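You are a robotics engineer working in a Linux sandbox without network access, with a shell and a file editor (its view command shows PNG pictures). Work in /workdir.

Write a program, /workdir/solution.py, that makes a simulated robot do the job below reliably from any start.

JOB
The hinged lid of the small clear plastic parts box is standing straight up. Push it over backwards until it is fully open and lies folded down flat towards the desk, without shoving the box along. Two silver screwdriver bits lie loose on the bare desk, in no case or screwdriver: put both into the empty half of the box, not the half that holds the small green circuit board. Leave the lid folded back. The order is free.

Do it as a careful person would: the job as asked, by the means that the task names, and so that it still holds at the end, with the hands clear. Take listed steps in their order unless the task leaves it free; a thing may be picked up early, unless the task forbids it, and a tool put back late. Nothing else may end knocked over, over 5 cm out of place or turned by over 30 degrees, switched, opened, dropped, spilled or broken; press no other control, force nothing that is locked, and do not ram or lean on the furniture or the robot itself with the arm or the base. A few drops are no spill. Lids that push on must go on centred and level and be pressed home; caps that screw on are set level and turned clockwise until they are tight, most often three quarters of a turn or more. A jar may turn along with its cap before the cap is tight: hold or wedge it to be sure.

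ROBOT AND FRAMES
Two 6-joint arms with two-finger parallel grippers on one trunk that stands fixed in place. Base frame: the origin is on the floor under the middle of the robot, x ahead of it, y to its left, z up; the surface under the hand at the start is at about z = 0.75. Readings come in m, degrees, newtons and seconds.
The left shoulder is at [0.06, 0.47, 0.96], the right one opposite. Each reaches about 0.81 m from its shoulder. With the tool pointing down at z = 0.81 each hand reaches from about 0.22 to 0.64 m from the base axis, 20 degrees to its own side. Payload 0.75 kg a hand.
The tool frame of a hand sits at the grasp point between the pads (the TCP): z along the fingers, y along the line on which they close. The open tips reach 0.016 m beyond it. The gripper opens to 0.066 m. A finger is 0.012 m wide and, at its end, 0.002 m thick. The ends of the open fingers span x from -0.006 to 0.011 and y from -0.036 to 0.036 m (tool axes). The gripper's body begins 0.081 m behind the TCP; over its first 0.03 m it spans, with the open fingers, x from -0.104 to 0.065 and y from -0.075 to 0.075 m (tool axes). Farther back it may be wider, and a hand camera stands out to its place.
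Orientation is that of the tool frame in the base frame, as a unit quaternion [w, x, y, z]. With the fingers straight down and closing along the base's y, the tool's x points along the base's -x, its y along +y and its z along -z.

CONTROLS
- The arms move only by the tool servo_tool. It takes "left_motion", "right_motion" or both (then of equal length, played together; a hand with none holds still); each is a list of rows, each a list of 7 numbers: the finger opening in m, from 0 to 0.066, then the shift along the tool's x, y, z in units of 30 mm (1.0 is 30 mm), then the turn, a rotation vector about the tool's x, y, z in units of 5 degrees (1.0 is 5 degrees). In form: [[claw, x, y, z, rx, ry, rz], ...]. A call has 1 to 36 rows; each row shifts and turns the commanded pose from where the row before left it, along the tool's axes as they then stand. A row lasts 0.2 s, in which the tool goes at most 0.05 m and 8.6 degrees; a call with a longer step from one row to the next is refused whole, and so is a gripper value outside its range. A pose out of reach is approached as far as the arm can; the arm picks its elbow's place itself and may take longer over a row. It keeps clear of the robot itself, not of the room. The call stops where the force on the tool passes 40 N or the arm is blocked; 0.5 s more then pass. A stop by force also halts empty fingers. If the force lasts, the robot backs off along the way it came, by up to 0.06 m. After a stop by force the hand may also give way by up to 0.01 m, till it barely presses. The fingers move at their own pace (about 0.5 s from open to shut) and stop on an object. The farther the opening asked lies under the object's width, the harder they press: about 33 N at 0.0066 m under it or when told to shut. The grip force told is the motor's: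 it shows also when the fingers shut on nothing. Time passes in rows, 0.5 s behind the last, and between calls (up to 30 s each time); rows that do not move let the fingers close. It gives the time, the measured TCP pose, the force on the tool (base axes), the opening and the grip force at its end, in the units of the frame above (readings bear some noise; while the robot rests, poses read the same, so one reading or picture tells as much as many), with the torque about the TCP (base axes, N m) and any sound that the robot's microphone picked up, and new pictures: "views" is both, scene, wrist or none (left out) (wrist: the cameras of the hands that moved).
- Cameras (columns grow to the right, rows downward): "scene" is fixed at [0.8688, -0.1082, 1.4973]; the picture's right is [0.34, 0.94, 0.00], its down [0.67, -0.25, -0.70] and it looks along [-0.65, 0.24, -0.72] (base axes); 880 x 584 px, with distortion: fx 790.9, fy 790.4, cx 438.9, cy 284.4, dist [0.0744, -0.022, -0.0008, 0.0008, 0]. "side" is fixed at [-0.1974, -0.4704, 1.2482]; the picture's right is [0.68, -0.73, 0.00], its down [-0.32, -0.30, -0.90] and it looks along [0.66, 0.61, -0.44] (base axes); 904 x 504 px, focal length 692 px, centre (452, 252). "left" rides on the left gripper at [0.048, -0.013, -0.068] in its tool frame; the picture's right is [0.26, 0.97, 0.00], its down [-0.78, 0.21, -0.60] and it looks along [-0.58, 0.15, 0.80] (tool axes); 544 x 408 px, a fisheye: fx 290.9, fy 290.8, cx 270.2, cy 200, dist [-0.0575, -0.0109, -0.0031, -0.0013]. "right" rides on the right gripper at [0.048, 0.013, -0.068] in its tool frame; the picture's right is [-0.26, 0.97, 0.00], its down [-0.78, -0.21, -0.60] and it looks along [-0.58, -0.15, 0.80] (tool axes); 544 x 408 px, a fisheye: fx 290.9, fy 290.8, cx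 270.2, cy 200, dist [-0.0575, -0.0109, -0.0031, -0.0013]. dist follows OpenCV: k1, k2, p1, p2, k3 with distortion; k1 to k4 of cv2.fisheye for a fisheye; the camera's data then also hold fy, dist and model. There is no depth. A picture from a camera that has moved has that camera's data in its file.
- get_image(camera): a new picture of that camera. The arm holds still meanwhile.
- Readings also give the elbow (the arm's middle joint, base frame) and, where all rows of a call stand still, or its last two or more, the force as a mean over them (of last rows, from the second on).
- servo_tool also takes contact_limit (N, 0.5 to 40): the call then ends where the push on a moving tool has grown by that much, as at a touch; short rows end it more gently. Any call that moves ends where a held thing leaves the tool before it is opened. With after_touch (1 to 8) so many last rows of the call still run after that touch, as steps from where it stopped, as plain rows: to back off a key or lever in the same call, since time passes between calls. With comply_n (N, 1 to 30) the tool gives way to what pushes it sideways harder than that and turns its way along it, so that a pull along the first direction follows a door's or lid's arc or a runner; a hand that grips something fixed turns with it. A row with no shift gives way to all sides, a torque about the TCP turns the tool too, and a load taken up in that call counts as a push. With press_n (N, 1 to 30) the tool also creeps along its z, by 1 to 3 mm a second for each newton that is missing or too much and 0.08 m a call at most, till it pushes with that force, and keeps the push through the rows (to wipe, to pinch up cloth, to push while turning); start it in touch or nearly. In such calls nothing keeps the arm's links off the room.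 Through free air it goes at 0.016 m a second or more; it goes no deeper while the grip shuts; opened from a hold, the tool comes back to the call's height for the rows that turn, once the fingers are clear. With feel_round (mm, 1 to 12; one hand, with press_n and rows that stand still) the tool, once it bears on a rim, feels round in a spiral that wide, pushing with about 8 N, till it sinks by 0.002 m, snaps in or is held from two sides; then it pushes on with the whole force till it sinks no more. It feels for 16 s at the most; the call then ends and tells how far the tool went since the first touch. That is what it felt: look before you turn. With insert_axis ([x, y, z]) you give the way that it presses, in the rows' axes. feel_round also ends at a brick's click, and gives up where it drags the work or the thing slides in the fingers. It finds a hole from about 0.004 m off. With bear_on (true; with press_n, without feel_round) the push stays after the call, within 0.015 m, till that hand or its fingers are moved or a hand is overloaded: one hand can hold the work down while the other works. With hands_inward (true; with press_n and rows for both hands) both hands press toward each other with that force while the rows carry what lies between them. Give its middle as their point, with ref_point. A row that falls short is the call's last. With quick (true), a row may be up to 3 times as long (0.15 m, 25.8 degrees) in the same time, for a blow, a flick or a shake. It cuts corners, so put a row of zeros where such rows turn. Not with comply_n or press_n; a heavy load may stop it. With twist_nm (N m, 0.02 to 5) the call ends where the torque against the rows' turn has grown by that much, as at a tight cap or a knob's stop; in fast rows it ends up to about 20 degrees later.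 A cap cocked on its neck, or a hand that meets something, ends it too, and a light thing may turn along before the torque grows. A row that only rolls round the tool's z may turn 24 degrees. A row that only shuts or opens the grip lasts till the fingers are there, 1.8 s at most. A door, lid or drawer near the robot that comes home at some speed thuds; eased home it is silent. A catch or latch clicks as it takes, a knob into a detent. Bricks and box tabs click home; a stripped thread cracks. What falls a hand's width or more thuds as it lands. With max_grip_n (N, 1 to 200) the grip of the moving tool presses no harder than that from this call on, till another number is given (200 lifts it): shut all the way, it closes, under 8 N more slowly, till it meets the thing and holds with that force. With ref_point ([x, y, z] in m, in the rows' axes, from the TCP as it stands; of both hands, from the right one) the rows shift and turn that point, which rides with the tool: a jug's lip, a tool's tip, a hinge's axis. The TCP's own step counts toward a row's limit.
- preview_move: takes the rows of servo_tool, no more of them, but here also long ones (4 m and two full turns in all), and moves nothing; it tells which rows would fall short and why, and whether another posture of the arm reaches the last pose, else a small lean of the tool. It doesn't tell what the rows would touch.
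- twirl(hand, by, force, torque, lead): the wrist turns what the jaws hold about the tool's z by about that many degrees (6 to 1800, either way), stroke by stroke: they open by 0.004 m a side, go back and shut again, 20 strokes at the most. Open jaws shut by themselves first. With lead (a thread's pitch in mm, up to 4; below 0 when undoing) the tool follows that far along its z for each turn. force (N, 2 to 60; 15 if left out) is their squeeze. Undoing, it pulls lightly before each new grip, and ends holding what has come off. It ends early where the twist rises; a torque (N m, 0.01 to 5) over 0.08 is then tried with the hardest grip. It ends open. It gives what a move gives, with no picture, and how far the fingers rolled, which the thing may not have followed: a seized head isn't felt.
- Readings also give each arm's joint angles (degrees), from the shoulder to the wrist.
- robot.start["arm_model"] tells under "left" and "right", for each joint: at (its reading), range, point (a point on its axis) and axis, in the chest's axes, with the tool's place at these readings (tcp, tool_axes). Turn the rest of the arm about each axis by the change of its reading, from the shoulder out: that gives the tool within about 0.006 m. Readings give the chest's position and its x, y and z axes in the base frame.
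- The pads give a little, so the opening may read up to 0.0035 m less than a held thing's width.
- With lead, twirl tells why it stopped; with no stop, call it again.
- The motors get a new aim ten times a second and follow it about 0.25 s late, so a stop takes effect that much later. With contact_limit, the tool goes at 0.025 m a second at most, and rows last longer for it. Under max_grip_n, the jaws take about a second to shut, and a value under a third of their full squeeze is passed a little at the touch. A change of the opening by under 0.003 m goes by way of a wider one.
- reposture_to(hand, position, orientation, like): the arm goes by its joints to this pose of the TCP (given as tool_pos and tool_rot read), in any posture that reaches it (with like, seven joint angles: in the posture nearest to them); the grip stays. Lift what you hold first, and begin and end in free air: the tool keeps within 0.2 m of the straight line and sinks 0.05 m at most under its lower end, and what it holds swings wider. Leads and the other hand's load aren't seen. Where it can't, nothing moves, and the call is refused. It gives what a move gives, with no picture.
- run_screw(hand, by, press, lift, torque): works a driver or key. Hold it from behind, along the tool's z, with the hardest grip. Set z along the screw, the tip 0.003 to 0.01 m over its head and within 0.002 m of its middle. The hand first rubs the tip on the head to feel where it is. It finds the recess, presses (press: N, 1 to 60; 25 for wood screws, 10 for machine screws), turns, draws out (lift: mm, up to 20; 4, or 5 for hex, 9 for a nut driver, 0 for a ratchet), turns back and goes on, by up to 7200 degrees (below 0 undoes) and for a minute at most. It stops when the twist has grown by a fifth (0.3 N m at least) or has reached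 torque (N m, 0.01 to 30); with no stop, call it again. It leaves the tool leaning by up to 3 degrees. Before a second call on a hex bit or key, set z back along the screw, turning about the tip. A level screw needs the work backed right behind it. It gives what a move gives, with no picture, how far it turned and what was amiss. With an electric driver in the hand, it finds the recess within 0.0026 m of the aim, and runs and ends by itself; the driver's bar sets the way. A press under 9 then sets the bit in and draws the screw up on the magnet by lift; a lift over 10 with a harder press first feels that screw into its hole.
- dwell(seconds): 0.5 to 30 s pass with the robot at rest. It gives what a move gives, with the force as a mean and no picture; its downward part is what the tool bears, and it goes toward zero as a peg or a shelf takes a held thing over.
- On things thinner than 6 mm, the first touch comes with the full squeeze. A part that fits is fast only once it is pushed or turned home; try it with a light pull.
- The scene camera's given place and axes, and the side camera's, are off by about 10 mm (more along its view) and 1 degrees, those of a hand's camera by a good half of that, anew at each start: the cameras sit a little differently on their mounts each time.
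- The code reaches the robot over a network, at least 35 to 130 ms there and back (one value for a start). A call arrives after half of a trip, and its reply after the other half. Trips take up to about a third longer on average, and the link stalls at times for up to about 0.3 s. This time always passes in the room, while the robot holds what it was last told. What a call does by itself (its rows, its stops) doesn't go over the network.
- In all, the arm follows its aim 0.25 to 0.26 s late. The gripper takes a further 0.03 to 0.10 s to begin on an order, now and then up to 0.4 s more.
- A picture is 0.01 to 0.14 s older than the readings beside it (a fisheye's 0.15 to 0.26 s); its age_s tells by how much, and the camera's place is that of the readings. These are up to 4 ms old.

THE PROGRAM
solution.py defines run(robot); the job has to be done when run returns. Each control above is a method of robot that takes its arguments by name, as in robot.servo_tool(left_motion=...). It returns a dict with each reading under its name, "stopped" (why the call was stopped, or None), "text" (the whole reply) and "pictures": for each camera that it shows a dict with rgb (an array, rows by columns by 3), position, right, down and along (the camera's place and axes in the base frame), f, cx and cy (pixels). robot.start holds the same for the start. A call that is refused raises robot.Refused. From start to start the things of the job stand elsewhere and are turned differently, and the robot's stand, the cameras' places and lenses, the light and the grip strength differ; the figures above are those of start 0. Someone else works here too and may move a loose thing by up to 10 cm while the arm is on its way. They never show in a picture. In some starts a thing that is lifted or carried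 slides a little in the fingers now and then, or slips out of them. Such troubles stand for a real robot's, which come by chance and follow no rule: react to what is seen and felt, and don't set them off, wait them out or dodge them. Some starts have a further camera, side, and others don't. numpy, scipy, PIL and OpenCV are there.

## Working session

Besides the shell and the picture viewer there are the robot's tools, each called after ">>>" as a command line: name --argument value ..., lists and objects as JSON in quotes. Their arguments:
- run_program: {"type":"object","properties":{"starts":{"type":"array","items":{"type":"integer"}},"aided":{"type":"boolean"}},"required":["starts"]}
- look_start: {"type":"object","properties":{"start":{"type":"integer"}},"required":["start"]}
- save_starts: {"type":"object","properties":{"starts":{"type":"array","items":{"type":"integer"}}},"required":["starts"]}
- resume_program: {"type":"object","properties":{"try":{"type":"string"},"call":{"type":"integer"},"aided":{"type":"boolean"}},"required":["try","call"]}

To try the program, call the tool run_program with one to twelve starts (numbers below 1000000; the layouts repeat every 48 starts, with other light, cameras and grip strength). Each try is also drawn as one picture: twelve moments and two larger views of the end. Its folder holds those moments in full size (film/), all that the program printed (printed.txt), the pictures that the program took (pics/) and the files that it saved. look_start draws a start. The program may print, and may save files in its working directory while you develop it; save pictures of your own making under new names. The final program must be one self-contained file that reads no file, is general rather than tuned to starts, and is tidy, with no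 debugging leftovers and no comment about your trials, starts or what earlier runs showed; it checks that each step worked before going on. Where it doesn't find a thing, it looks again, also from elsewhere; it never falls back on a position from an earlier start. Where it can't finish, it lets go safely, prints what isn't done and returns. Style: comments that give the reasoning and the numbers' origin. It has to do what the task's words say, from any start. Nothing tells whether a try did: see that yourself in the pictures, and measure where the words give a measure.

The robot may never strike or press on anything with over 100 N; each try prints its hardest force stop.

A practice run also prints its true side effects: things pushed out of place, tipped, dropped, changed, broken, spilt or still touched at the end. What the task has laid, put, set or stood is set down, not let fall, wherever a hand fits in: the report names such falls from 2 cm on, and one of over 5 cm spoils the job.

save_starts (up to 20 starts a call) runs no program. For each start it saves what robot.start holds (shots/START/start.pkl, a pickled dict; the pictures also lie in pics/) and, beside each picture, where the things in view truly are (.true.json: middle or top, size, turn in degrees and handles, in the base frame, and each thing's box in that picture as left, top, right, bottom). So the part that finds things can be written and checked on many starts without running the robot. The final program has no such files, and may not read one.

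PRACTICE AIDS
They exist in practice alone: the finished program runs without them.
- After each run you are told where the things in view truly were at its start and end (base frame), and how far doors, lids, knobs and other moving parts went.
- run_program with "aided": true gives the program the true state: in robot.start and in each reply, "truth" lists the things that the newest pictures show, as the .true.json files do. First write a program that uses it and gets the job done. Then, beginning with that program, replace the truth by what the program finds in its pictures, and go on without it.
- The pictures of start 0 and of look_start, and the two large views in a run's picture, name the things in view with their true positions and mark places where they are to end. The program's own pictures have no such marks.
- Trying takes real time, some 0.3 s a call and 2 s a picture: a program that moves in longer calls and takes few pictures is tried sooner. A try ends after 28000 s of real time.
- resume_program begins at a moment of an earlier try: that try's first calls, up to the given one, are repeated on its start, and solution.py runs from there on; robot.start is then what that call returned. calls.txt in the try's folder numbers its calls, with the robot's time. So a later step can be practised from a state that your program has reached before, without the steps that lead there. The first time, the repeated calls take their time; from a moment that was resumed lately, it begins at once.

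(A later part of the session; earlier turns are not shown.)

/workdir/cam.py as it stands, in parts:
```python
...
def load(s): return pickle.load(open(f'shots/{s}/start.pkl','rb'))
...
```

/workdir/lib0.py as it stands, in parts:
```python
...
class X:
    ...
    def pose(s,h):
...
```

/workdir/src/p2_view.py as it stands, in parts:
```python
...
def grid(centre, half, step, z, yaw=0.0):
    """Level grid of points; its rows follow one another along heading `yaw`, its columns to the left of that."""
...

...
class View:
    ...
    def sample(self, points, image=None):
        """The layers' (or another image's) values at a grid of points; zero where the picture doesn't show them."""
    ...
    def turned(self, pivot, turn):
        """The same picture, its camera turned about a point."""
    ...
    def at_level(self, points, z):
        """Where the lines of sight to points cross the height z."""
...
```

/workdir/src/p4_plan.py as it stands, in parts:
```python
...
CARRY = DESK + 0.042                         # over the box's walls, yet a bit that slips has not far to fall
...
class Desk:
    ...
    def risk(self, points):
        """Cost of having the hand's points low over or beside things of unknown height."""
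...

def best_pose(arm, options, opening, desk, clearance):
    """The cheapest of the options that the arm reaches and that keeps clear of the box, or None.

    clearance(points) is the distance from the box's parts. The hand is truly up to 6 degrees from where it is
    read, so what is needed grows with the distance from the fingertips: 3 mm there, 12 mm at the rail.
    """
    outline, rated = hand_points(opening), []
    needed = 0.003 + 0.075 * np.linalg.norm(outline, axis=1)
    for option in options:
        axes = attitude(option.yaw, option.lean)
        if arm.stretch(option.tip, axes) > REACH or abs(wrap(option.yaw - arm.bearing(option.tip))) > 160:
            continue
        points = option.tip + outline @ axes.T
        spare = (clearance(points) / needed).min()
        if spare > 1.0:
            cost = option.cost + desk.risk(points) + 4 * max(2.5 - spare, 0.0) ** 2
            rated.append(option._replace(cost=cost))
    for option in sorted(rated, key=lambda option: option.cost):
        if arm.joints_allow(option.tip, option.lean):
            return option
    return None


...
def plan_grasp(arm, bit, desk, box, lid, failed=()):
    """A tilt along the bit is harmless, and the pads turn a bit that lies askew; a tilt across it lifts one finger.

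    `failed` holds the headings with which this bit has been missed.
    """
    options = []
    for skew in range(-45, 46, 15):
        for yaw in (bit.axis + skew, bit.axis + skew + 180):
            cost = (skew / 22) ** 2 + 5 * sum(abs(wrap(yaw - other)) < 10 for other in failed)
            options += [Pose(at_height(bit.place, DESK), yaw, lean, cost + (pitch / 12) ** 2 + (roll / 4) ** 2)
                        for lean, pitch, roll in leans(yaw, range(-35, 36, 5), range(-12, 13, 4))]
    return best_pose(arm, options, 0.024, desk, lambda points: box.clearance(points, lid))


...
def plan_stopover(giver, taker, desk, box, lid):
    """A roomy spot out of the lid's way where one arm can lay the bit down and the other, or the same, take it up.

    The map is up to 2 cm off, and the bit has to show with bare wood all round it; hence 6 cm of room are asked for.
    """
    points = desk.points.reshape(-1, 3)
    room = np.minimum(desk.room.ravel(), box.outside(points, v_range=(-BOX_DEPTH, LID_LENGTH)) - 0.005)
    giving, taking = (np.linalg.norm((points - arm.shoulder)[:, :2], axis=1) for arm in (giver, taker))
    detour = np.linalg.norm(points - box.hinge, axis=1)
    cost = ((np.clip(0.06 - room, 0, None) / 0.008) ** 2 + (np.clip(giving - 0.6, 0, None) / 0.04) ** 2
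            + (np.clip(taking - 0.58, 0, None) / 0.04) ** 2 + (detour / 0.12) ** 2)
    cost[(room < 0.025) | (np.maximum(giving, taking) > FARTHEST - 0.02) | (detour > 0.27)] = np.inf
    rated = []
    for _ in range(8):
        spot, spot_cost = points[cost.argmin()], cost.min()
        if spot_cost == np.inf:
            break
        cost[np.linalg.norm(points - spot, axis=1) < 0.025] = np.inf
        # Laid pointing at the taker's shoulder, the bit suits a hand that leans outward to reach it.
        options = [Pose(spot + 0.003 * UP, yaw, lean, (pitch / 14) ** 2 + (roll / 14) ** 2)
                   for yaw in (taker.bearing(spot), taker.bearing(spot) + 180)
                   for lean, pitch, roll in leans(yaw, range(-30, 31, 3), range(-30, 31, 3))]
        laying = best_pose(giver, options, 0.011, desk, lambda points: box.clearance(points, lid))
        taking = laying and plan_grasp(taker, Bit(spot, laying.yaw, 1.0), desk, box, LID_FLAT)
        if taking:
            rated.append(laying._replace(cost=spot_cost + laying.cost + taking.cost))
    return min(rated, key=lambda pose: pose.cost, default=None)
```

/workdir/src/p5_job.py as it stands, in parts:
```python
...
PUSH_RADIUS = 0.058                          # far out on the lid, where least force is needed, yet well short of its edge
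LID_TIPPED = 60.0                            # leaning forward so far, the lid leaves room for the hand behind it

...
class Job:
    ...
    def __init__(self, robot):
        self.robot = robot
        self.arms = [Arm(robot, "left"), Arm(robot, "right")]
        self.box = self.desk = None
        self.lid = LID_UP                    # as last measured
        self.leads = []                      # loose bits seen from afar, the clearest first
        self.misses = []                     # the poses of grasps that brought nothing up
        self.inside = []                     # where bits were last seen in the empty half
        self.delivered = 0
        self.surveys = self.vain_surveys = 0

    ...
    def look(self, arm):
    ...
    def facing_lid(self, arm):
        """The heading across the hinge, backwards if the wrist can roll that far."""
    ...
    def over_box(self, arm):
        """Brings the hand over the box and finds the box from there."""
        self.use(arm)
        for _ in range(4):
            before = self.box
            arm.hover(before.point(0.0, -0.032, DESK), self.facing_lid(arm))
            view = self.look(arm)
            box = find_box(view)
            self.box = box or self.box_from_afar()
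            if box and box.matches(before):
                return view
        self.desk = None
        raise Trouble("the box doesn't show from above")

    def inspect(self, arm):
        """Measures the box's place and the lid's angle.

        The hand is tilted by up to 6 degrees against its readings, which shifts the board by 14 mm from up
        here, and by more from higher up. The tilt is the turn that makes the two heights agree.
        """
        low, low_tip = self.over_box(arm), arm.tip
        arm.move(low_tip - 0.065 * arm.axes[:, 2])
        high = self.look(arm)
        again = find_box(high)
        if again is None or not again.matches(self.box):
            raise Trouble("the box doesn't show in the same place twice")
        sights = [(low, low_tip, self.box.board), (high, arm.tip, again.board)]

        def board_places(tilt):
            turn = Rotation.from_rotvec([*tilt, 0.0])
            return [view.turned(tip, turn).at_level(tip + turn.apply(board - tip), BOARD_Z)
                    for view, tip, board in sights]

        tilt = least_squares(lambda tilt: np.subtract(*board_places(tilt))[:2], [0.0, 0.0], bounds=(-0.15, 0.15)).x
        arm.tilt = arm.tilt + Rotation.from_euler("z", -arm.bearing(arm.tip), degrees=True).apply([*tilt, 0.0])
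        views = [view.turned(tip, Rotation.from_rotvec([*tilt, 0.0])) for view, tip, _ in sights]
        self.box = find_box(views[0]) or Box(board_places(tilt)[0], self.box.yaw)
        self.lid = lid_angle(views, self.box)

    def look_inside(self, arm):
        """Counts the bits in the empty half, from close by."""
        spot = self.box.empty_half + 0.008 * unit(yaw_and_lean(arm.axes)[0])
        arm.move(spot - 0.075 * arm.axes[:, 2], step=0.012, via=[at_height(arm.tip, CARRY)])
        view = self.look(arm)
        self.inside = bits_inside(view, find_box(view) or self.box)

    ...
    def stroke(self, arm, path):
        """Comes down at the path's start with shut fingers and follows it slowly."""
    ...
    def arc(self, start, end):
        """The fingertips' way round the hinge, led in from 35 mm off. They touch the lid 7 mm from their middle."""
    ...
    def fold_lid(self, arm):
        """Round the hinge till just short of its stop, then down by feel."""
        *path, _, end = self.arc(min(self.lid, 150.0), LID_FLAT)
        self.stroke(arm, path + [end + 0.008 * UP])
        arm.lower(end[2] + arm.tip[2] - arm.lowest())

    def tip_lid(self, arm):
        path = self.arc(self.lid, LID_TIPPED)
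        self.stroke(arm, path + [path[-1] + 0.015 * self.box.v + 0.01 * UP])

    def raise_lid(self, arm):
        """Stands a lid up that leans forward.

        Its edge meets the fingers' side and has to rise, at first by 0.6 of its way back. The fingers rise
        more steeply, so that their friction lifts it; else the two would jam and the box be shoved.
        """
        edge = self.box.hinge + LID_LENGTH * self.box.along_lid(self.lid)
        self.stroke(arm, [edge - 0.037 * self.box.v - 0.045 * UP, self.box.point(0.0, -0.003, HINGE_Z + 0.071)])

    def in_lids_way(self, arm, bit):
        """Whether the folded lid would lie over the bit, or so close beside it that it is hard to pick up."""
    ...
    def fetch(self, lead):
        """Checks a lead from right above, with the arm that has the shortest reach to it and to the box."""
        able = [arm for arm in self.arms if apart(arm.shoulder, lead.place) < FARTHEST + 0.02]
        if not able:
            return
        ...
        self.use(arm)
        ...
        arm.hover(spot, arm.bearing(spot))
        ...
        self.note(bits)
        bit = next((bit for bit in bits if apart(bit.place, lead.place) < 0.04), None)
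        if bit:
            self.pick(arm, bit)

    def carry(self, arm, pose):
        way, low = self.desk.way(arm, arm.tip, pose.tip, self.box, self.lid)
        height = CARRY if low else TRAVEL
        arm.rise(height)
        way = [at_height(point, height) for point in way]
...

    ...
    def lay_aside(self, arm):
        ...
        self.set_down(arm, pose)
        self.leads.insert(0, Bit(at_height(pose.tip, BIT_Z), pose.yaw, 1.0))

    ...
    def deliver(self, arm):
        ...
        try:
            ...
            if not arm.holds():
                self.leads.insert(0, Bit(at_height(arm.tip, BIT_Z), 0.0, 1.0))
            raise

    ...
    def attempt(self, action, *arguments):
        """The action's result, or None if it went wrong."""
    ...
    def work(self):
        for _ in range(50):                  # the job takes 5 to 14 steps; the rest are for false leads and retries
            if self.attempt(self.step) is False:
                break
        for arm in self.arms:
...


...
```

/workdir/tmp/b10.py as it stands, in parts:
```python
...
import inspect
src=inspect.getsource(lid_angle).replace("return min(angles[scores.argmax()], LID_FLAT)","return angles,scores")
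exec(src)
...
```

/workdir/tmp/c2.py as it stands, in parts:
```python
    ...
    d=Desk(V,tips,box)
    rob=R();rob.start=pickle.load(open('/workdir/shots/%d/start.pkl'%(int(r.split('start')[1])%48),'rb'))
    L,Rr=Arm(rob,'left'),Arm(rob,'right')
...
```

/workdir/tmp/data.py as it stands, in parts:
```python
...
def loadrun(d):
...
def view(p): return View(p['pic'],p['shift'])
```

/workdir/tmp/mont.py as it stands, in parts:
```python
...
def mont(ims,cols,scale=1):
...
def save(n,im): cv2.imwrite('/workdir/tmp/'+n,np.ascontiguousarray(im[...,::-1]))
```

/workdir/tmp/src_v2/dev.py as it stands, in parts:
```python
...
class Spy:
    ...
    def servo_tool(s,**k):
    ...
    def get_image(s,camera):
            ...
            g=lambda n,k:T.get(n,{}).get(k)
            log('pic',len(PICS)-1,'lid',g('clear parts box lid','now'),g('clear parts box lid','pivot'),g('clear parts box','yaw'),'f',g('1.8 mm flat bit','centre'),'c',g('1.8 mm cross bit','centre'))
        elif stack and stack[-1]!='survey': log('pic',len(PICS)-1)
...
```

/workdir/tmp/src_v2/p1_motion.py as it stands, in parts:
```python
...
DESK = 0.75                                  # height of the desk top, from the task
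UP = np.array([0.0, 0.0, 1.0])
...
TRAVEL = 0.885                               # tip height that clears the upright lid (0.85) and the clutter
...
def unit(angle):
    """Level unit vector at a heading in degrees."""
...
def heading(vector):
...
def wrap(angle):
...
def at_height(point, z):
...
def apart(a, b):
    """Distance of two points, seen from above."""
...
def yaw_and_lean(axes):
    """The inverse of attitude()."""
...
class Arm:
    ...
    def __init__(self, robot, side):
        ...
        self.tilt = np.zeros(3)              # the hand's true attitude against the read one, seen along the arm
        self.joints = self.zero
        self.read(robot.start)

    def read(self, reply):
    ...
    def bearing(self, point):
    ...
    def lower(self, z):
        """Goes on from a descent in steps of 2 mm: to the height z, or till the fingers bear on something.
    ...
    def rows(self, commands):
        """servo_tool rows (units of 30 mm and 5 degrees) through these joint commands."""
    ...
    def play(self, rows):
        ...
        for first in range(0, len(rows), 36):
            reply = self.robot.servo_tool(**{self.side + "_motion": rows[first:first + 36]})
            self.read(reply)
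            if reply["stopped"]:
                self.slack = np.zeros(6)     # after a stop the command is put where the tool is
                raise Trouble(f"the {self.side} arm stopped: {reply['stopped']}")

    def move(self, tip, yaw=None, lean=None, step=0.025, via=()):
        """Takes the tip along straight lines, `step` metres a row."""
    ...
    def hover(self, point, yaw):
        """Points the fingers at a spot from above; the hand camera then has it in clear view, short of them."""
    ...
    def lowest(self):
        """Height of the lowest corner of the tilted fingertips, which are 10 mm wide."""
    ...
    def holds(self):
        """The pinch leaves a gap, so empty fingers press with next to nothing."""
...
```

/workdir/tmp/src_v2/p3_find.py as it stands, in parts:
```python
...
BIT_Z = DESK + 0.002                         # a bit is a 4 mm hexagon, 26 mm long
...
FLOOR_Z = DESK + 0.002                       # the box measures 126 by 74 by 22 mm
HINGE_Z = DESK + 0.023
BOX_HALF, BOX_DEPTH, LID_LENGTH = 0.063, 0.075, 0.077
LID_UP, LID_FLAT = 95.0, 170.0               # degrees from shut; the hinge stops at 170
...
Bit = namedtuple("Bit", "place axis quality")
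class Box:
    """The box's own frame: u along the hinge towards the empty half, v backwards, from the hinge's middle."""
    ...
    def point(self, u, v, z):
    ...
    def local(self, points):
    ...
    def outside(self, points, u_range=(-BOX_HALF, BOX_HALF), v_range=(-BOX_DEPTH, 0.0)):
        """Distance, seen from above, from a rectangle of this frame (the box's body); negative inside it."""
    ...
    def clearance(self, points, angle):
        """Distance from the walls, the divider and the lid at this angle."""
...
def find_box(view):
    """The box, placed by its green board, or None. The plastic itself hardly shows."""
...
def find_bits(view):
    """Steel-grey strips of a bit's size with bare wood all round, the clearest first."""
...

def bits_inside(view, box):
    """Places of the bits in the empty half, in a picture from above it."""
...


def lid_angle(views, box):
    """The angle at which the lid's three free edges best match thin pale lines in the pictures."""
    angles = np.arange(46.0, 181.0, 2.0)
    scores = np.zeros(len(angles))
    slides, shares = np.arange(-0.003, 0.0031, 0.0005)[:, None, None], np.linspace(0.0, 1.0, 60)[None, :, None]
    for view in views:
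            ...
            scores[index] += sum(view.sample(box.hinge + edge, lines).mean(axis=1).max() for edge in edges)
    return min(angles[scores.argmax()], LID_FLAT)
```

View /workdir/tmp/a.png

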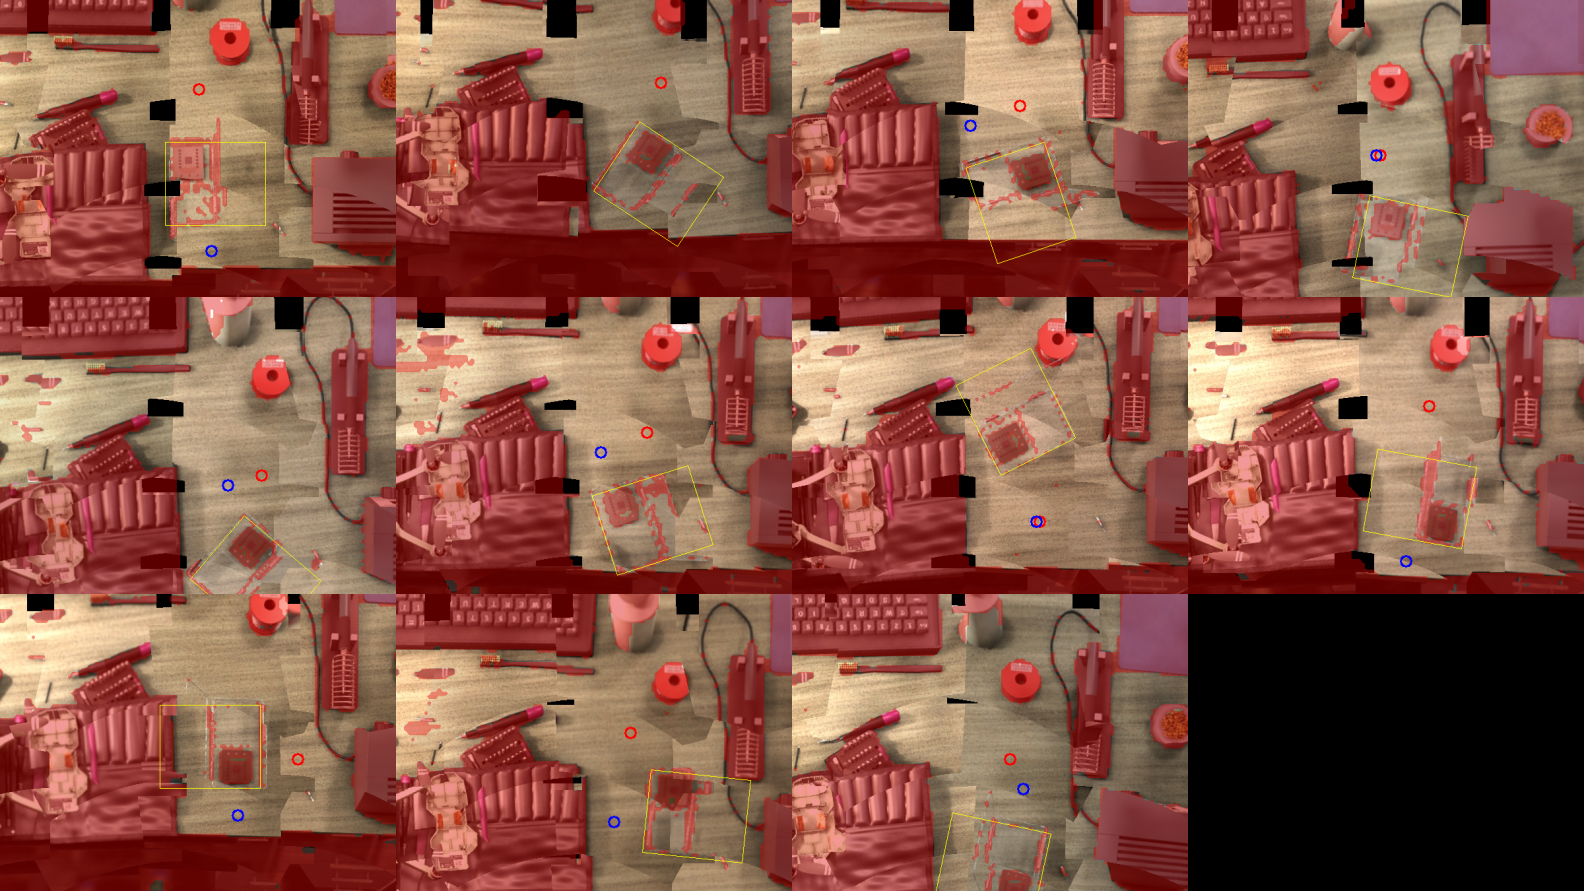

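```bash
cd /workdir/tmp && cat > c3.py <<'E'
from data import *
import inspect,re
from p4_plan import *
exec(inspect.getsource(lid_angle).replace('return min(angles[scores.argmax()], LID_FLAT)','return angles,scores'))
for r in sys.argv[1:]:
    P=loadrun(r)
    for k,p in enumerate(P):
        if p['stack'][-1]=='inspect' and k+1<len(P) and P[k+1]['stack'][-1]=='inspect' and p['cam']!='scene':
            q=P[k+1]
            if q['pose'][0][2]-p['pose'][0][2]<0.04: continue
            tilt=P[min(k+2,len(P)-1)]['tilt']
            rob=type('R',(),{})();rob.start=pickle.load(open('/workdir/shots/%d/start.pkl'%(int(r.split('start')[1])%48),'rb'))
            arm=Arm(rob,p['cam'])
            if P[min(k+2,len(P)-1)]['cam']!=p['cam']:
                tilt=next((x['tilt'] for x in P[k+2:] if x['cam']==p['cam']),p['tilt'])
            vs=[]
            for x in (p,q):
                tip=x['pose'][0]+x['pose'][1]@TIP
                vs.append(view(x).turned(tip,Rotation.from_rotvec(Rotation.from_euler('z',arm.bearing(tip),degrees=True).apply(tilt))))
            b=find_box(vs[0])
            if b is None: continue
            a,s=lid_angle(vs,b);t=q['T']['clear parts box lid']['now']
            far=np.abs(a-a[s.argmax()])>20
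            face=abs(wrap(yaw_and_lean(p['pose'][1])[0]-b.yaw-90))<90
            print(p['run'],k,'back' if face else 'FWD ','true %.0f'%t,'best %.0f %.3f'%(a[s.argmax()],s.max()),'2nd %.0f %.3f'%(a[far][s[far].argmax()],s[far].max()),'attrue %.3f'%s[np.abs(a-t)<5].max(),'med %.3f'%np.median(s))
E
python c3.py ../runs/016* ../runs/014*
```

```text
016_start100 16 FWD  true 95 best 92 0.035 2nd 50 0.023 attrue 0.035 med 0.011
016_start100 21 FWD  true 95 best 92 0.041 2nd 48 0.034 attrue 0.041 med 0.015
016_start100 23 FWD  true 65 best 64 0.100 2nd 96 0.033 attrue 0.100 med 0.014
016_start100 32 FWD  true 65 best 64 0.097 2nd 106 0.031 attrue 0.097 med 0.015
016_start100 37 FWD  true 65 best 64 0.098 2nd 92 0.042 attrue 0.098 med 0.018
016_start100 39 FWD  true 98 best 96 0.091 2nd 48 0.042 attrue 0.091 med 0.012
016_start100 44 FWD  true 98 best 94 0.053 2nd 48 0.041 attrue 0.053 med 0.013
016_start100 46 FWD  true 163 best 164 0.067 2nd 46 0.044 attrue 0.067 med 0.020
016_start100 51 FWD  true 163 best 164 0.068 2nd 48 0.043 attrue 0.068 med 0.021
016_start100 53 FWD  true 165 best 170 0.067 2nd 48 0.042 attrue 0.062 med 0.021
016_start101 16 back true 95 best 94 0.119 2nd 152 0.043 attrue 0.119 med 0.031
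016_start104 16 FWD  true 95 best 92 0.070 2nd 48 0.047 attrue 0.070 med 0.013
016_start104 25 FWD  true 95 best 52 0.039 2nd 92 0.035 attrue 0.035 med 0.011
016_start104 30 FWD  true 95 best 92 0.099 2nd 50 0.045 attrue 0.099 med 0.009
016_start104 32 FWD  true 165 best 46 0.046 2nd 166 0.044 attrue 0.044 med 0.018
016_start105 16 FWD  true 95 best 92 0.077 2nd 48 0.046 attrue 0.077 med 0.011
016_start105 21 FWD  true 95 best 92 0.117 2nd 46 0.039 attrue 0.117 med 0.008
016_start105 23 FWD  true 62 best 60 0.078 2nd 142 0.019 attrue 0.078 med 0.012
016_start105 32 FWD  true 62 best 60 0.072 2nd 90 0.021 attrue 0.072 med 0.011
016_start105 37 FWD  true 62 best 60 0.076 2nd 128 0.018 attrue 0.076 med 0.011
016_start105 39 FWD  true 96 best 94 0.084 2nd 46 0.045 attrue 0.084 med 0.008
016_start105 44 FWD  true 96 best 94 0.070 2nd 50 0.043 attrue 0.070 med 0.009
016_start105 46 FWD  true 166 best 48 0.046 2nd 164 0.038 attrue 0.038 med 0.017
016_start105 51 FWD  true 166 best 46 0.051 2nd 166 0.045 attrue 0.045 med 0.018
016_start105 53 FWD  true 166 best 50 0.043 2nd 162 0.040 attrue 0.040 med 0.017
016_start105 58 FWD  true 166 best 168 0.044 2nd 46 0.043 attrue 0.044 med 0.017
016_start106 16 back true 95 best 94 0.138 2nd 66 0.041 attrue 0.138 med 0.027
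016_start106 21 back true 95 best 92 0.128 2nd 136 0.037 attrue 0.128 med 0.030
016_start106 23 back true 64 best 62 0.089 2nd 126 0.044 attrue 0.089 med 0.030
016_start106 32 back true 64 best 62 0.109 2nd 144 0.047 attrue 0.109 med 0.029
016_start106 37 back true 64 best 62 0.104 2nd 136 0.050 attrue 0.104 med 0.031
016_start106 39 back true 98 best 94 0.136 2nd 132 0.041 attrue 0.136 med 0.027
016_start106 44 back true 98 best 94 0.128 2nd 126 0.036 attrue 0.128 med 0.027
016_start106 46 back true 170 best 172 0.165 2nd 124 0.045 attrue 0.165 med 0.025
016_start107 16 FWD  true 95 best 94 0.060 2nd 54 0.040 attrue 0.060 med 0.017
016_start107 21 FWD  true 95 best 94 0.066 2nd 56 0.050 attrue 0.066 med 0.014
016_start107 23 back true 59 best 60 0.104 2nd 84 0.030 attrue 0.104 med 0.023
016_start107 34 back true 59 best 60 0.100 2nd 86 0.034 attrue 0.100 med 0.024
016_start107 43 back true 59 best 60 0.101 2nd 146 0.035 attrue 0.101 med 0.025
016_start107 48 back true 59 best 60 0.105 2nd 84 0.032 attrue 0.105 med 0.021
016_start107 50 FWD  true 97 best 96 0.080 2nd 46 0.046 attrue 0.080 med 0.009
016_start107 55 FWD  true 97 best 96 0.082 2nd 54 0.041 attrue 0.082 med 0.010
016_start107 57 FWD  true 169 best 56 0.047 2nd 172 0.046 attrue 0.046 med 0.017
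016_start107 62 FWD  true 169 best 54 0.048 2nd 170 0.041 attrue 0.041 med 0.017
016_start107 64 FWD  true 169 best 48 0.046 2nd 172 0.041 attrue 0.041 med 0.016
016_start107 69 FWD  true 169 best 172 0.045 2nd 56 0.045 attrue 0.045 med 0.019
016_start107 71 FWD  true 169 best 46 0.045 2nd 170 0.039 attrue 0.039 med 0.018
016_start107 76 FWD  true 169 best 168 0.048 2nd 54 0.046 attrue 0.048 med 0.017
016_start126 16 back true 95 best 94 0.096 2nd 180 0.048 attrue 0.096 med 0.029
016_start126 21 back true 95 best 94 0.090 2nd 72 0.066 attrue 0.090 med 0.027
016_start126 23 back true 170 best 174 0.137 2nd 110 0.045 attrue 0.137 med 0.027
016_start134 16 back true 95 best 94 0.073 2nd 120 0.037 attrue 0.073 med 0.027
016_start134 21 back true 95 best 94 0.076 2nd 62 0.031 attrue 0.076 med 0.022
016_start134 23 back true 170 best 174 0.146 2nd 76 0.060 attrue 0.146 med 0.023
014_start29 16 back true 95 best 92 0.105 2nd 178 0.061 attrue 0.105 med 0.032
014_start29 19 back true 95 best 94 0.103 2nd 176 0.074 attrue 0.103 med 0.034
014_start29 21 back true 170 best 172 0.128 2nd 126 0.048 attrue 0.128 med 0.035
014_start37 16 back true 95 best 92 0.143 2nd 154 0.041 attrue 0.143 med 0.022
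014_start37 19 back true 95 best 92 0.126 2nd 160 0.058 attrue 0.126 med 0.029
014_start37 21 back true 65 best 64 0.076 2nd 160 0.050 attrue 0.076 med 0.023
014_start37 26 back true 65 best 144 0.049 2nd 66 0.041 attrue 0.041 med 0.024
014_start37 31 back true 65 best 64 0.092 2nd 156 0.059 attrue 0.092 med 0.027
014_start37 38 back true 65 best 64 0.084 2nd 144 0.048 attrue 0.084 med 0.029
014_start37 41 back true 65 best 64 0.081 2nd 154 0.059 attrue 0.081 med 0.022
014_start37 43 back true 96 best 94 0.126 2nd 154 0.060 attrue 0.126 med 0.029
014_start37 46 back true 96 best 94 0.126 2nd 156 0.056 attrue 0.126 med 0.034
014_start37 48 back true 170 best 180 0.097 2nd 122 0.064 attrue 0.051 med 0.040
014_start7 16 back true 94 best 94 0.093 2nd 68 0.063 attrue 0.093 med 0.040
014_start7 19 back true 94 best 92 0.100 2nd 150 0.041 attrue 0.100 med 0.029
014_start7 21 back true 170 best 172 0.126 2nd 126 0.059 attrue 0.126 med 0.031
```

```bash
cd /workdir/runs && for s in 105 100 104 106 126; do echo == $s; grep -A14 'fold_lid' 016_start$s/dev.txt | head -16 | cut -c1-210; done
```

```text
== 105
 179.8   > fold_lid  right
 179.8    > stroke  right [[0.3408 -0.0490 0.8309], [0.3350 -0.0784 0.8309], [0.3341 -0.0835 0.8303], [0.3331 -0.0886 0.8292], [0.3321 -0.0936 0.8278], [0.3312 -0.0985 0.8259], [0.3302 -0.1032 0.8236], [0.3293 
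 179.8     < best_pose Pose([0.3238 -0.1362 0.7911] yaw79 lean[0. 0.] c0.0)
 181.7     . r [0.3403 -0.0494 0.8874] w0.0001 g16 [2.0, 3.9, 6.0]  
 183.8     . r [0.3405 -0.0490 0.8308] w0.0001 g17 [2.9, 2.4, 4.9]  
 188.5     . r [0.3240 -0.1364 0.7900] w0.0001 g17 [7.7, 11.7, -3.4]  
 188.5    > lower right 0.783
 189.6     . r [0.3241 -0.1364 0.7900] w0.0001 g18 [6.2, 8.2, -4.0]  
 190.6     . r [0.3245 -0.1355 0.7902] w0.0001 g18 [5.7, 6.8, -2.2]  
 191.7     . r [0.3256 -0.1346 0.7902] w0.0001 g17 [6.8, 8.0, -0.4]  
 192.7     . r [0.3258 -0.1343 0.7896] w0.0001 g17 [6.3, 7.8, 1.0]  
 192.7  > open_lid 
 192.7   > inspect  right
 195.4    . r [0.3255 -0.1352 0.8839] w0.0001 g17 [0.7, 1.0, -9.0]  
 197.2    . r [0.3409 -0.0489 0.8854] w0.0659 g0 [-11.7, -18.2, -2.5]  
--
== 100
 164.6   > fold_lid  right
 164.6    > stroke  right [[0.2874 -0.1085 0.8309], [0.2680 -0.1314 0.8309], [0.2647 -0.1354 0.8303], [0.2614 -0.1393 0.8292], [0.2581 -0.1432 0.8278], [0.2549 -0.1470 0.8259], [0.2518 -0.1507 0.8236], [0.2488 
 164.6     < best_pose Pose([0.2301 -0.1764 0.7911] yaw50 lean[-13.   3.] c119.3)
 166.3     . r [0.2869 -0.1062 0.8856] w0.0000 g26 [1.4, 1.6, 5.6]  
 168.3     . r [0.2889 -0.1102 0.8319] w0.0000 g26 [2.1, 3.7, 6.1]  
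 172.9     . r [0.2300 -0.1752 0.7924] w0.0000 g27 [6.7, 8.7, -2.9]  
 172.9    > lower right 0.784
 173.9     . r [0.2302 -0.1750 0.7923] w0.0000 g26 [5.6, 7.0, -1.2]  
 174.9     . r [0.2300 -0.1746 0.7918] w0.0000 g26 [3.4, 4.7, 0.7]  
 175.8     . r [0.2304 -0.1742 0.7912] w0.0000 g26 [3.5, 3.6, 2.7]  
 176.8     . r [0.2309 -0.1732 0.7909] w0.0000 g26 [1.8, 0.9, 4.0]  
 177.8     . r [0.2313 -0.1729 0.7902] w0.0000 g25 [2.6, 2.6, 5.3]  
 177.8  > open_lid 
 177.8   > inspect  right
 180.4    . r [0.2303 -0.1745 0.8822] w0.0000 g26 [-1.1, 1.0, -9.7]  
--
== 104
 112.3   > fold_lid  right
 112.3    > stroke  right [[0.4361 -0.1028 0.8310], [0.4194 -0.1278 0.8310], [0.4165 -0.1322 0.8305], [0.4135 -0.1366 0.8296], [0.4106 -0.1409 0.8283], [0.4078 -0.1452 0.8265], [0.4050 -0.1494 0.8242], [0.4023 
 112.3     < best_pose Pose([0.3856 -0.1784 0.7911] yaw56 lean[-2.  2.] c0.2)
 114.1     . r [0.4376 -0.1018 0.8878] w0.0000 g24 [2.5, 2.9, 6.3]  
 116.0     . r [0.4364 -0.1030 0.8302] w0.0000 g24 [2.3, 3.2, 5.5]  
 120.6     . r [0.3847 -0.1789 0.7889] w0.0000 g24 [12.8, 11.5, -4.9]  
 120.6    > lower right 0.783
 121.5     . r [0.3849 -0.1788 0.7890] w0.0000 g24 [10.1, 9.4, -4.8]  
 122.5     . r [0.3858 -0.1782 0.7889] w0.0000 g24 [9.7, 9.1, -2.4]  
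 123.4     . r [0.3862 -0.1779 0.7888] w0.0000 g24 [6.8, 6.3, -1.8]  
 124.4     . r [0.3870 -0.1773 0.7890] w0.0000 g24 [6.1, 5.1, -0.6]  
 124.4  > open_lid 
 124.4   > inspect  right
 127.2    . r [0.3856 -0.1777 0.8837] w0.0000 g24 [-0.1, 0.6, -8.9]  
 128.9    . r [0.4361 -0.1034 0.8883] w0.0661 g0 [-15.3, -15.3, -2.8]  
== 106
 168.1   > fold_lid  right
 168.1    > stroke  right [[0.3576 -0.1132 0.8309], [0.3665 -0.1419 0.8309], [0.3680 -0.1468 0.8303], [0.3695 -0.1517 0.8292], [0.3710 -0.1566 0.8278], [0.3725 -0.1614 0.8259], [0.3739 -0.1660 0.8236], [0.3753 
 168.1     < best_pose Pose([0.3838 -0.1981 0.7911] yaw-73 lean[0. 0.] c0.0)
 169.9     . r [0.3559 -0.1122 0.8887] w0.0001 g21 [2.0, 1.8, 5.7]  
 171.9     . r [0.3590 -0.1128 0.8312] w0.0001 g20 [0.9, 2.0, 5.6]  
 176.5     . r [0.3832 -0.1978 0.7920] w0.0001 g20 [2.6, 2.6, 5.1]  
 176.5    > lower right 0.783
 177.5     . r [0.3834 -0.1984 0.7900] w0.0001 g20 [1.5, 2.0, 5.4]  
 178.4     . r [0.3829 -0.1988 0.7871] w0.0001 g20 [-1.8, -0.8, 5.1]  
 179.4     . r [0.3832 -0.1986 0.7851] w0.0001 g20 [-1.1, 0.2, 5.7]  
 180.4     . r [0.3834 -0.1989 0.7833] w0.0001 g20 [-0.7, -0.6, 5.3]  
 180.4  > open_lid 
 180.4   > inspect  right
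 183.2    . r [0.3842 -0.1986 0.8813] w0.0001 g20 [0.4, -0.2, -9.0]  
 185.0    . r [0.3579 -0.1136 0.8872] w0.0660 g0 [-10.7, -14.2, -1.8]  
== 126
  60.2   > fold_lid  right
  60.2    > stroke  right [[0.4935 -0.1085 0.8309], [0.5203 -0.0951 0.8309], [0.5249 -0.0928 0.8303], [0.5295 -0.0905 0.8292], [0.5341 -0.0882 0.8278], [0.5385 -0.0860 0.8259], [0.5429 -0.0838 0.8236], [0.5471 
  60.2     < best_pose Pose([0.5729 -0.0688 0.7911] yaw27 lean[16. 15.] c12.8)
  62.0     . r [0.4942 -0.1083 0.8863] w0.0003 g21 [17.1, 14.3, -2.2]  
  64.0     . r [0.4929 -0.1070 0.8315] w0.0003 g22 [3.9, 2.7, 5.3]  
  68.5     . r [0.5736 -0.0680 0.7908] w0.0003 g22 [-24.0, -17.5, 0.9]  
  68.5    > lower right 0.785
  69.5     . r [0.5736 -0.0682 0.7891] w0.0003 g22 [-16.1, -12.2, 4.3]  
  70.5     . r [0.5741 -0.0676 0.7880] w0.0003 g22 [-8.8, -5.4, 4.1]  
  71.5     . r [0.5738 -0.0685 0.7856] w0.0003 g22 [-20.2, -13.9, 4.1]  
  72.5     . r [0.5745 -0.0678 0.7840] w0.0003 g22 [-13.1, -9.3, 4.0]  
  72.5  > open_lid 
  72.5   > inspect  right
  75.2    . r [0.5722 -0.0696 0.8815] w0.0003 g22 [25.2, 19.1, -1.5]  
  77.0    . r [0.4945 -0.1089 0.8857] w0.0660 g0 [11.7, 9.3, -4.4]  
```

```bash
cd /workdir && python - <<'E'
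def sub(f,a,b,n=1):
    s=open(f).read(); assert s.count(a)>=1,(f,a); open(f,'w').write(s.replace(a,b) if n==0 else s.replace(a,b,n))
# --- motion: remember stops
f='src/p1_motion.py'
sub(f,'''        self.joints = self.zero
''','''        self.bumps = []                      # where the fingertips were when a move was stopped by force
        self.joints = self.zero
''')
sub(f,'''            reply = self.robot.servo_tool(**{self.side + "_motion": rows[first:first + 36]})
            self.read(reply)
            if reply["stopped"]:
                self.slack = np.zeros(6)     # after a stop the command is put where the tool is
''','''            held = self.holds()
            reply = self.robot.servo_tool(**{self.side + "_motion": rows[first:first + 36]})
            self.read(reply)
            if reply["stopped"]:
                self.slack = np.zeros(6)     # after a stop the command is put where the tool is
                if held == self.holds():     # else it stopped because the bit slipped out
                    self.bumps.append(self.tip)
''')
# --- find
f='src/p3_find.py'
a=open(f).read()
i=a.index('def bits_inside(');j=a.index('def lid_angle(')
a=a[:i]+'''def grey_strips(view, points, allowed, least):
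    """Up to two strips that might be bits, on a 0.5 mm grid: for places where no ring of bare wood is to be had."""
    layers = view.sample(points)
    grey, brightness = layers[..., 0], layers[..., 3]
    excess = np.clip(grey - np.median(grey), 0.0, 0.2) * (brightness > 0.6 * np.median(brightness))
    # The box's edges show as grey lines too, but they run on for 35 mm and more.
    spread = cv2.dilate(excess, np.ones((3, 3)))
    excess -= np.minimum(excess, np.maximum(*(cv2.morphologyEx(spread, cv2.MORPH_OPEN, np.ones(shape))
                                              for shape in ((1, 71), (71, 1)))))
    found = []
    for _ in range(2):
        fits = []
        for angle in range(0, 180, 10):
            bar = cv2.fillConvexPoly(np.zeros((49, 49), np.float32),
                                     np.int32(np.round(cv2.boxPoints(((24, 24), (40, 2), angle)))), 1.0)
            strip = cv2.filter2D(excess, -1, bar / bar.sum())
            # A bit has clear ground on both sides: 4 mm off, or 8 mm off if the other bit lies against it.
            across = unit(angle + 90)[1::-1]
            sides = [np.minimum(*(np.roll(strip, np.int32(side * gap * across), (0, 1)) for gap in (8, 16)))
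                     for side in (-1, 1)]
            _, score, _, spot = cv2.minMaxLoc((strip - np.maximum(*sides)) * allowed)
            fits.append((score, spot, angle))
        score, spot, angle = max(fits)
        if score < least:
            break
        found.append(Bit(points[spot[::-1]], heading(points[0, 1] - points[0, 0]) - angle, score))
        cv2.fillConvexPoly(excess, np.int32(cv2.boxPoints((spot, (72, 12), angle))), 0.0)
    return found


def bits_inside(view, box):
    """Places of the bits in the empty half, in a picture from above it."""
    points = grid(box.empty_half, (0.045, 0.05), 0.0005, FLOOR_Z + 0.002, box.yaw)
    floor = box.outside(points, (0.014, BOX_HALF - 0.013), (0.014 - BOX_DEPTH, -0.017)) < 0.012     # less its corners
    floor &= np.abs(box.local(view.at_level(points, HINGE_Z))[1]) > 0.005                           # and the hinge
    return [bit.place for bit in grey_strips(view, points, floor, 0.06)]


def bits_by_clutter(view, box, point):
    """Bits within 5 cm of a point that lie too close to something else for find_bits."""
    points = grid(point, (0.065, 0.065), 0.0005, BIT_Z, box.yaw)
    allowed = (np.linalg.norm(points - at_height(point, BIT_Z), axis=-1) < 0.05) & (box.outside(points) > 0.002)
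    return grey_strips(view, points, allowed, 0.07)


'''+a[j:]
open(f,'w').write(a)
sub(f,'''def lid_angle(views, box):
    """The angle at which the lid's three free edges best match thin pale lines in the pictures."""
    angles = np.arange(46.0, 181.0, 2.0)
    scores = np.zeros(len(angles))
''','''def lid_angle(views, box, expected):
    """The angle at which the lid's three free edges best match thin pale lines in the pictures.

    The true angle scores about 0.1 and other lines up to 0.06; a close call goes to the angle that is expected.
    """
    angles = np.arange(46.0, 181.0, 2.0)
    scores = 0.015 * (np.abs(angles - expected) < 20)
''')
# --- plan
f='src/p4_plan.py'
sub(f,'def best_pose(arm, options, opening, desk, clearance):','def best_pose(arm, options, opening, desk, clearance, caution=1.0):')
sub(f,'cost = option.cost + desk.risk(points) + 4','cost = option.cost + caution * desk.risk(points) + 4')
sub(f,'return best_pose(arm, options, 0.024, desk, lambda points: box.clearance(points, lid))','return best_pose(arm, options, 0.024, desk, lambda points: box.clearance(points, lid), 1.0 + len(failed))')
sub(f,'''    `failed` holds the headings with which this bit has been missed.
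''','''    `failed` holds the headings with which this bit has been missed, maybe because the hand stood on something.
''')
sub(f,'''    giving, taking = (np.linalg.norm((points - arm.shoulder)''','''    for bump in giver.bumps + taker.bumps:
        room = np.minimum(room, np.linalg.norm((points - bump)[:, :2], axis=1) - 0.02)
    giving, taking = (np.linalg.norm((points - arm.shoulder)''')
# --- job
f='src/p5_job.py'
sub(f,'''        self.lid = LID_UP                    # as last measured
''','''        self.lid = self.expected = LID_UP    # the lid's angle as last measured, and where it has been pushed to since
''')
sub(f,'''            arm.hover(before.point(0.0, -0.032, DESK), self.facing_lid(arm))
''','''            # The picture ends 0.05 m short of the fingers, so a hand that faces forwards has to stand over the lid.
            yaw = self.facing_lid(arm)
            v = -0.032 if unit(yaw) @ before.v > 0 else 0.035 if self.expected > 120 else -0.005
            arm.hover(before.point(0.0, v, DESK), yaw)
''')
sub(f,'self.lid = lid_angle(views, self.box)','self.lid = self.expected = lid_angle(views, self.box, self.expected)')
sub(f,'''        spot = self.box.empty_half + 0.008 * unit(yaw_and_lean(arm.axes)[0])
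        arm.move(spot - 0.075 * arm.axes[:, 2], step=0.012, via=[at_height(arm.tip, CARRY)])
''','''        spot = self.box.empty_half + 0.014 * unit(yaw_and_lean(arm.axes)[0])        # the fingers hide what is beyond
        arm.move(spot - 0.085 * arm.axes[:, 2], step=0.012, via=[at_height(arm.tip, max(arm.tip[2], CARRY))])
''')
sub(f,'''        """Round the hinge till just short of its stop, then down by feel."""
        *path, _, end = self.arc(min(self.lid, 150.0), LID_FLAT)
        self.stroke(arm, path + [end + 0.008 * UP])
        arm.lower(end[2] + arm.tip[2] - arm.lowest())
''','''        """Round the hinge till just short of its stop, then straight down, 2 mm more for the readings' error."""
        *path, _, _, end = self.arc(min(self.lid, 145.0), LID_FLAT)
        self.stroke(arm, path + [end + 0.014 * UP])
        self.expected = LID_FLAT
        arm.move(end + 0.005 * UP, step=0.003)
        arm.lower(end[2] + arm.tip[2] - arm.lowest() - 0.002)
''')
sub(f,'''        self.stroke(arm, path + [path[-1] + 0.015 * self.box.v + 0.01 * UP])
''','''        self.stroke(arm, path + [path[-1] + 0.015 * self.box.v + 0.01 * UP])
        self.expected = LID_TIPPED
''')
sub(f,'''self.box.point(0.0, -0.003, HINGE_Z + 0.071)])
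''','''self.box.point(0.0, -0.003, HINGE_Z + 0.071)])
        self.expected = LID_UP
''')
sub(f,'''        height = CARRY if low else TRAVEL
''','''        low = low and not any(apart(point, bump) < 0.04 for point in way for bump in arm.bumps)
        height = CARRY if low else TRAVEL
''')
sub(f,'''        bit = next((bit for bit in bits if apart(bit.place, lead.place) < 0.04), None)
        if bit:
''','''        bit = next((bit for bit in bits if apart(bit.place, lead.place) < 0.04), None)
        if bit is None and lead.quality == CERTAIN:
            view = self.look(arm)
            bit = next(filter(self.worth_trying, bits_by_clutter(view, find_box(view) or self.box, lead.place)), None)
        if bit:
''')
sub(f,'Bit(at_height(pose.tip, BIT_Z), pose.yaw, 1.0)','Bit(at_height(pose.tip, BIT_Z), pose.yaw, CERTAIN)')
sub(f,'Bit(at_height(arm.tip, BIT_Z), 0.0, 1.0)','Bit(at_height(arm.tip, BIT_Z), 0.0, CERTAIN)')
sub(f,'''LID_TIPPED = 60.0 ''','''CERTAIN = 1.0                                # the quality of a lead where a bit has left the fingers
LID_TIPPED = 60.0 ''')
sub(f,'''            if self.attempt(self.step) is False:
''','''            if self.attempt(self.step) is False or sum(len(arm.bumps) for arm in self.arms) > 5:
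''')
E
cat > tmp/b7.py <<'E'
from data import *
import p3_find,inspect,re
from p4_plan import *
ims=[]
gs=p3_find.grey_strips
def g2(view,points,allowed,least):
    r=gs(view,points,allowed,0.0)
    for b in r: print('%.3f'%b.quality,np.round(np.array(B.local(b.place))*1000)[:2],'%.0f'%((b.axis-B.yaw)%180),end=' ')
    return r
p3_find.grey_strips=g2
for r in sys.argv[1:]:
    for p in loadrun(r):
        if p['stack'][-1] in('look_inside',):
            v=view(p);b=find_box(v);print(p['run'],p['i'],b is not None,end=' ');B=b=b or Box(*p['box']);p3_find.bits_inside(v,b)
            T=p['T']
            if T:
                L=T['clear parts box lid'];tb=Box(np.zeros(3),T['clear parts box']['yaw']);tb.hinge=np.array(L['pivot'])
                print('| true',[(np.round(np.array(tb.local(np.array(T[n]['centre'])))*1000)[:2].tolist(),round((T[n].get('yaw',0)-tb.yaw)%180)) for n in ('1.8 mm flat bit','1.8 mm cross bit') if n in T and tb.outside(np.array(T[n]['centre']))<0.01],end='')
            print()
            pts=grid(b.empty_half,(0.04,0.045),0.0005,FLOOR_Z+0.002,b.yaw);g=v.sample(pts)[...,0]
            ims+=[v.sample(pts,v.rgb).astype(np.uint8),np.clip((g-np.median(g))*600+100,0,255).astype(np.uint8)]
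save('a.png',mont(ims,8))
E
cd tmp && python b7.py ../runs/016* ../runs/014*
```

```text
016_start100 63 True 0.190 [ 57. -19.] 90 0.157 [ 27. -40.] 90 | true [([28.0, -35.0], 1)]
016_start100 70 True 0.137 [ 25. -40.] 90 0.091 [ 56. -48.] 90 | true [([26.0, -34.0], 1), ([58.0, -42.0], 0)]
016_start104 42 True 0.163 [ 19. -37.] 80 0.057 [ 57. -59.] 90 | true [([20.0, -31.0], 175)]
016_start105 66 True 0.124 [ 29. -53.] 90 0.040 [ 12. -73.] 120 | true [([30.0, -52.0], 1)]
016_start105 73 True 0.135 [ 37. -47.] 90 0.133 [ 28. -52.] 90 | true [([28.0, -52.0], 5), ([37.0, -43.0], 1)]
016_start106 55 True 0.110 [ 62. -60.] 70 0.072 [ 26. -29.] 90 | true [([26.0, -26.0], 2)]
016_start106 65 True 0.190 [ 58. -67.] 80 0.095 [ 27. -24.] 90 | true [([27.0, -26.0], 0), ([17.0, -26.0], 173)]
016_start107 90 True 0.161 [ 17. -51.] 100 0.050 [ 40. -13.] 170 | true [([18.0, -49.0], 9)]
016_start126 31 True 0.115 [ 33. -47.] 90 0.070 [39. -5.] 0 | true [([33.0, -47.0], 2)]
016_start126 45 True 0.159 [ 18. -30.] 90 0.122 [ 35. -46.] 90 | true [([36.0, -47.0], 178), ([18.0, -30.0], 4)]
016_start134 31 True 0.138 [ 37. -45.] 90 0.051 [43. -5.] 170 | true [([37.0, -47.0], 1)]
016_start134 43 True 0.157 [ 30. -37.] 90 0.083 [ 46. -46.] 90 | true [([45.0, -47.0], 1), ([30.0, -38.0], 2)]
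014_start29 29 True 0.153 [ 33. -50.] 90 0.066 [52. -6.] 0 | true [([31.0, -51.0], 1)]
014_start29 41 True 0.149 [ 32. -52.] 90 0.137 [ 59. -50.] 90 | true [([30.0, -51.0], 2), ([57.0, -45.0], 0)]
014_start37 56 True 0.128 [ 42. -24.] 90 0.028 [14. -6.] 0 | true [([42.0, -19.0], 5)]
014_start7 29 True 0.155 [ 31. -46.] 90 0.039 [54. -7.] 170 | true [([28.0, -41.0], 3)]
014_start7 37 True 0.115 [ 27. -45.] 80 0.068 [ 46. -16.] 0 | true [([27.0, -40.0], 171), ([32.0, -20.0], 2)]
```

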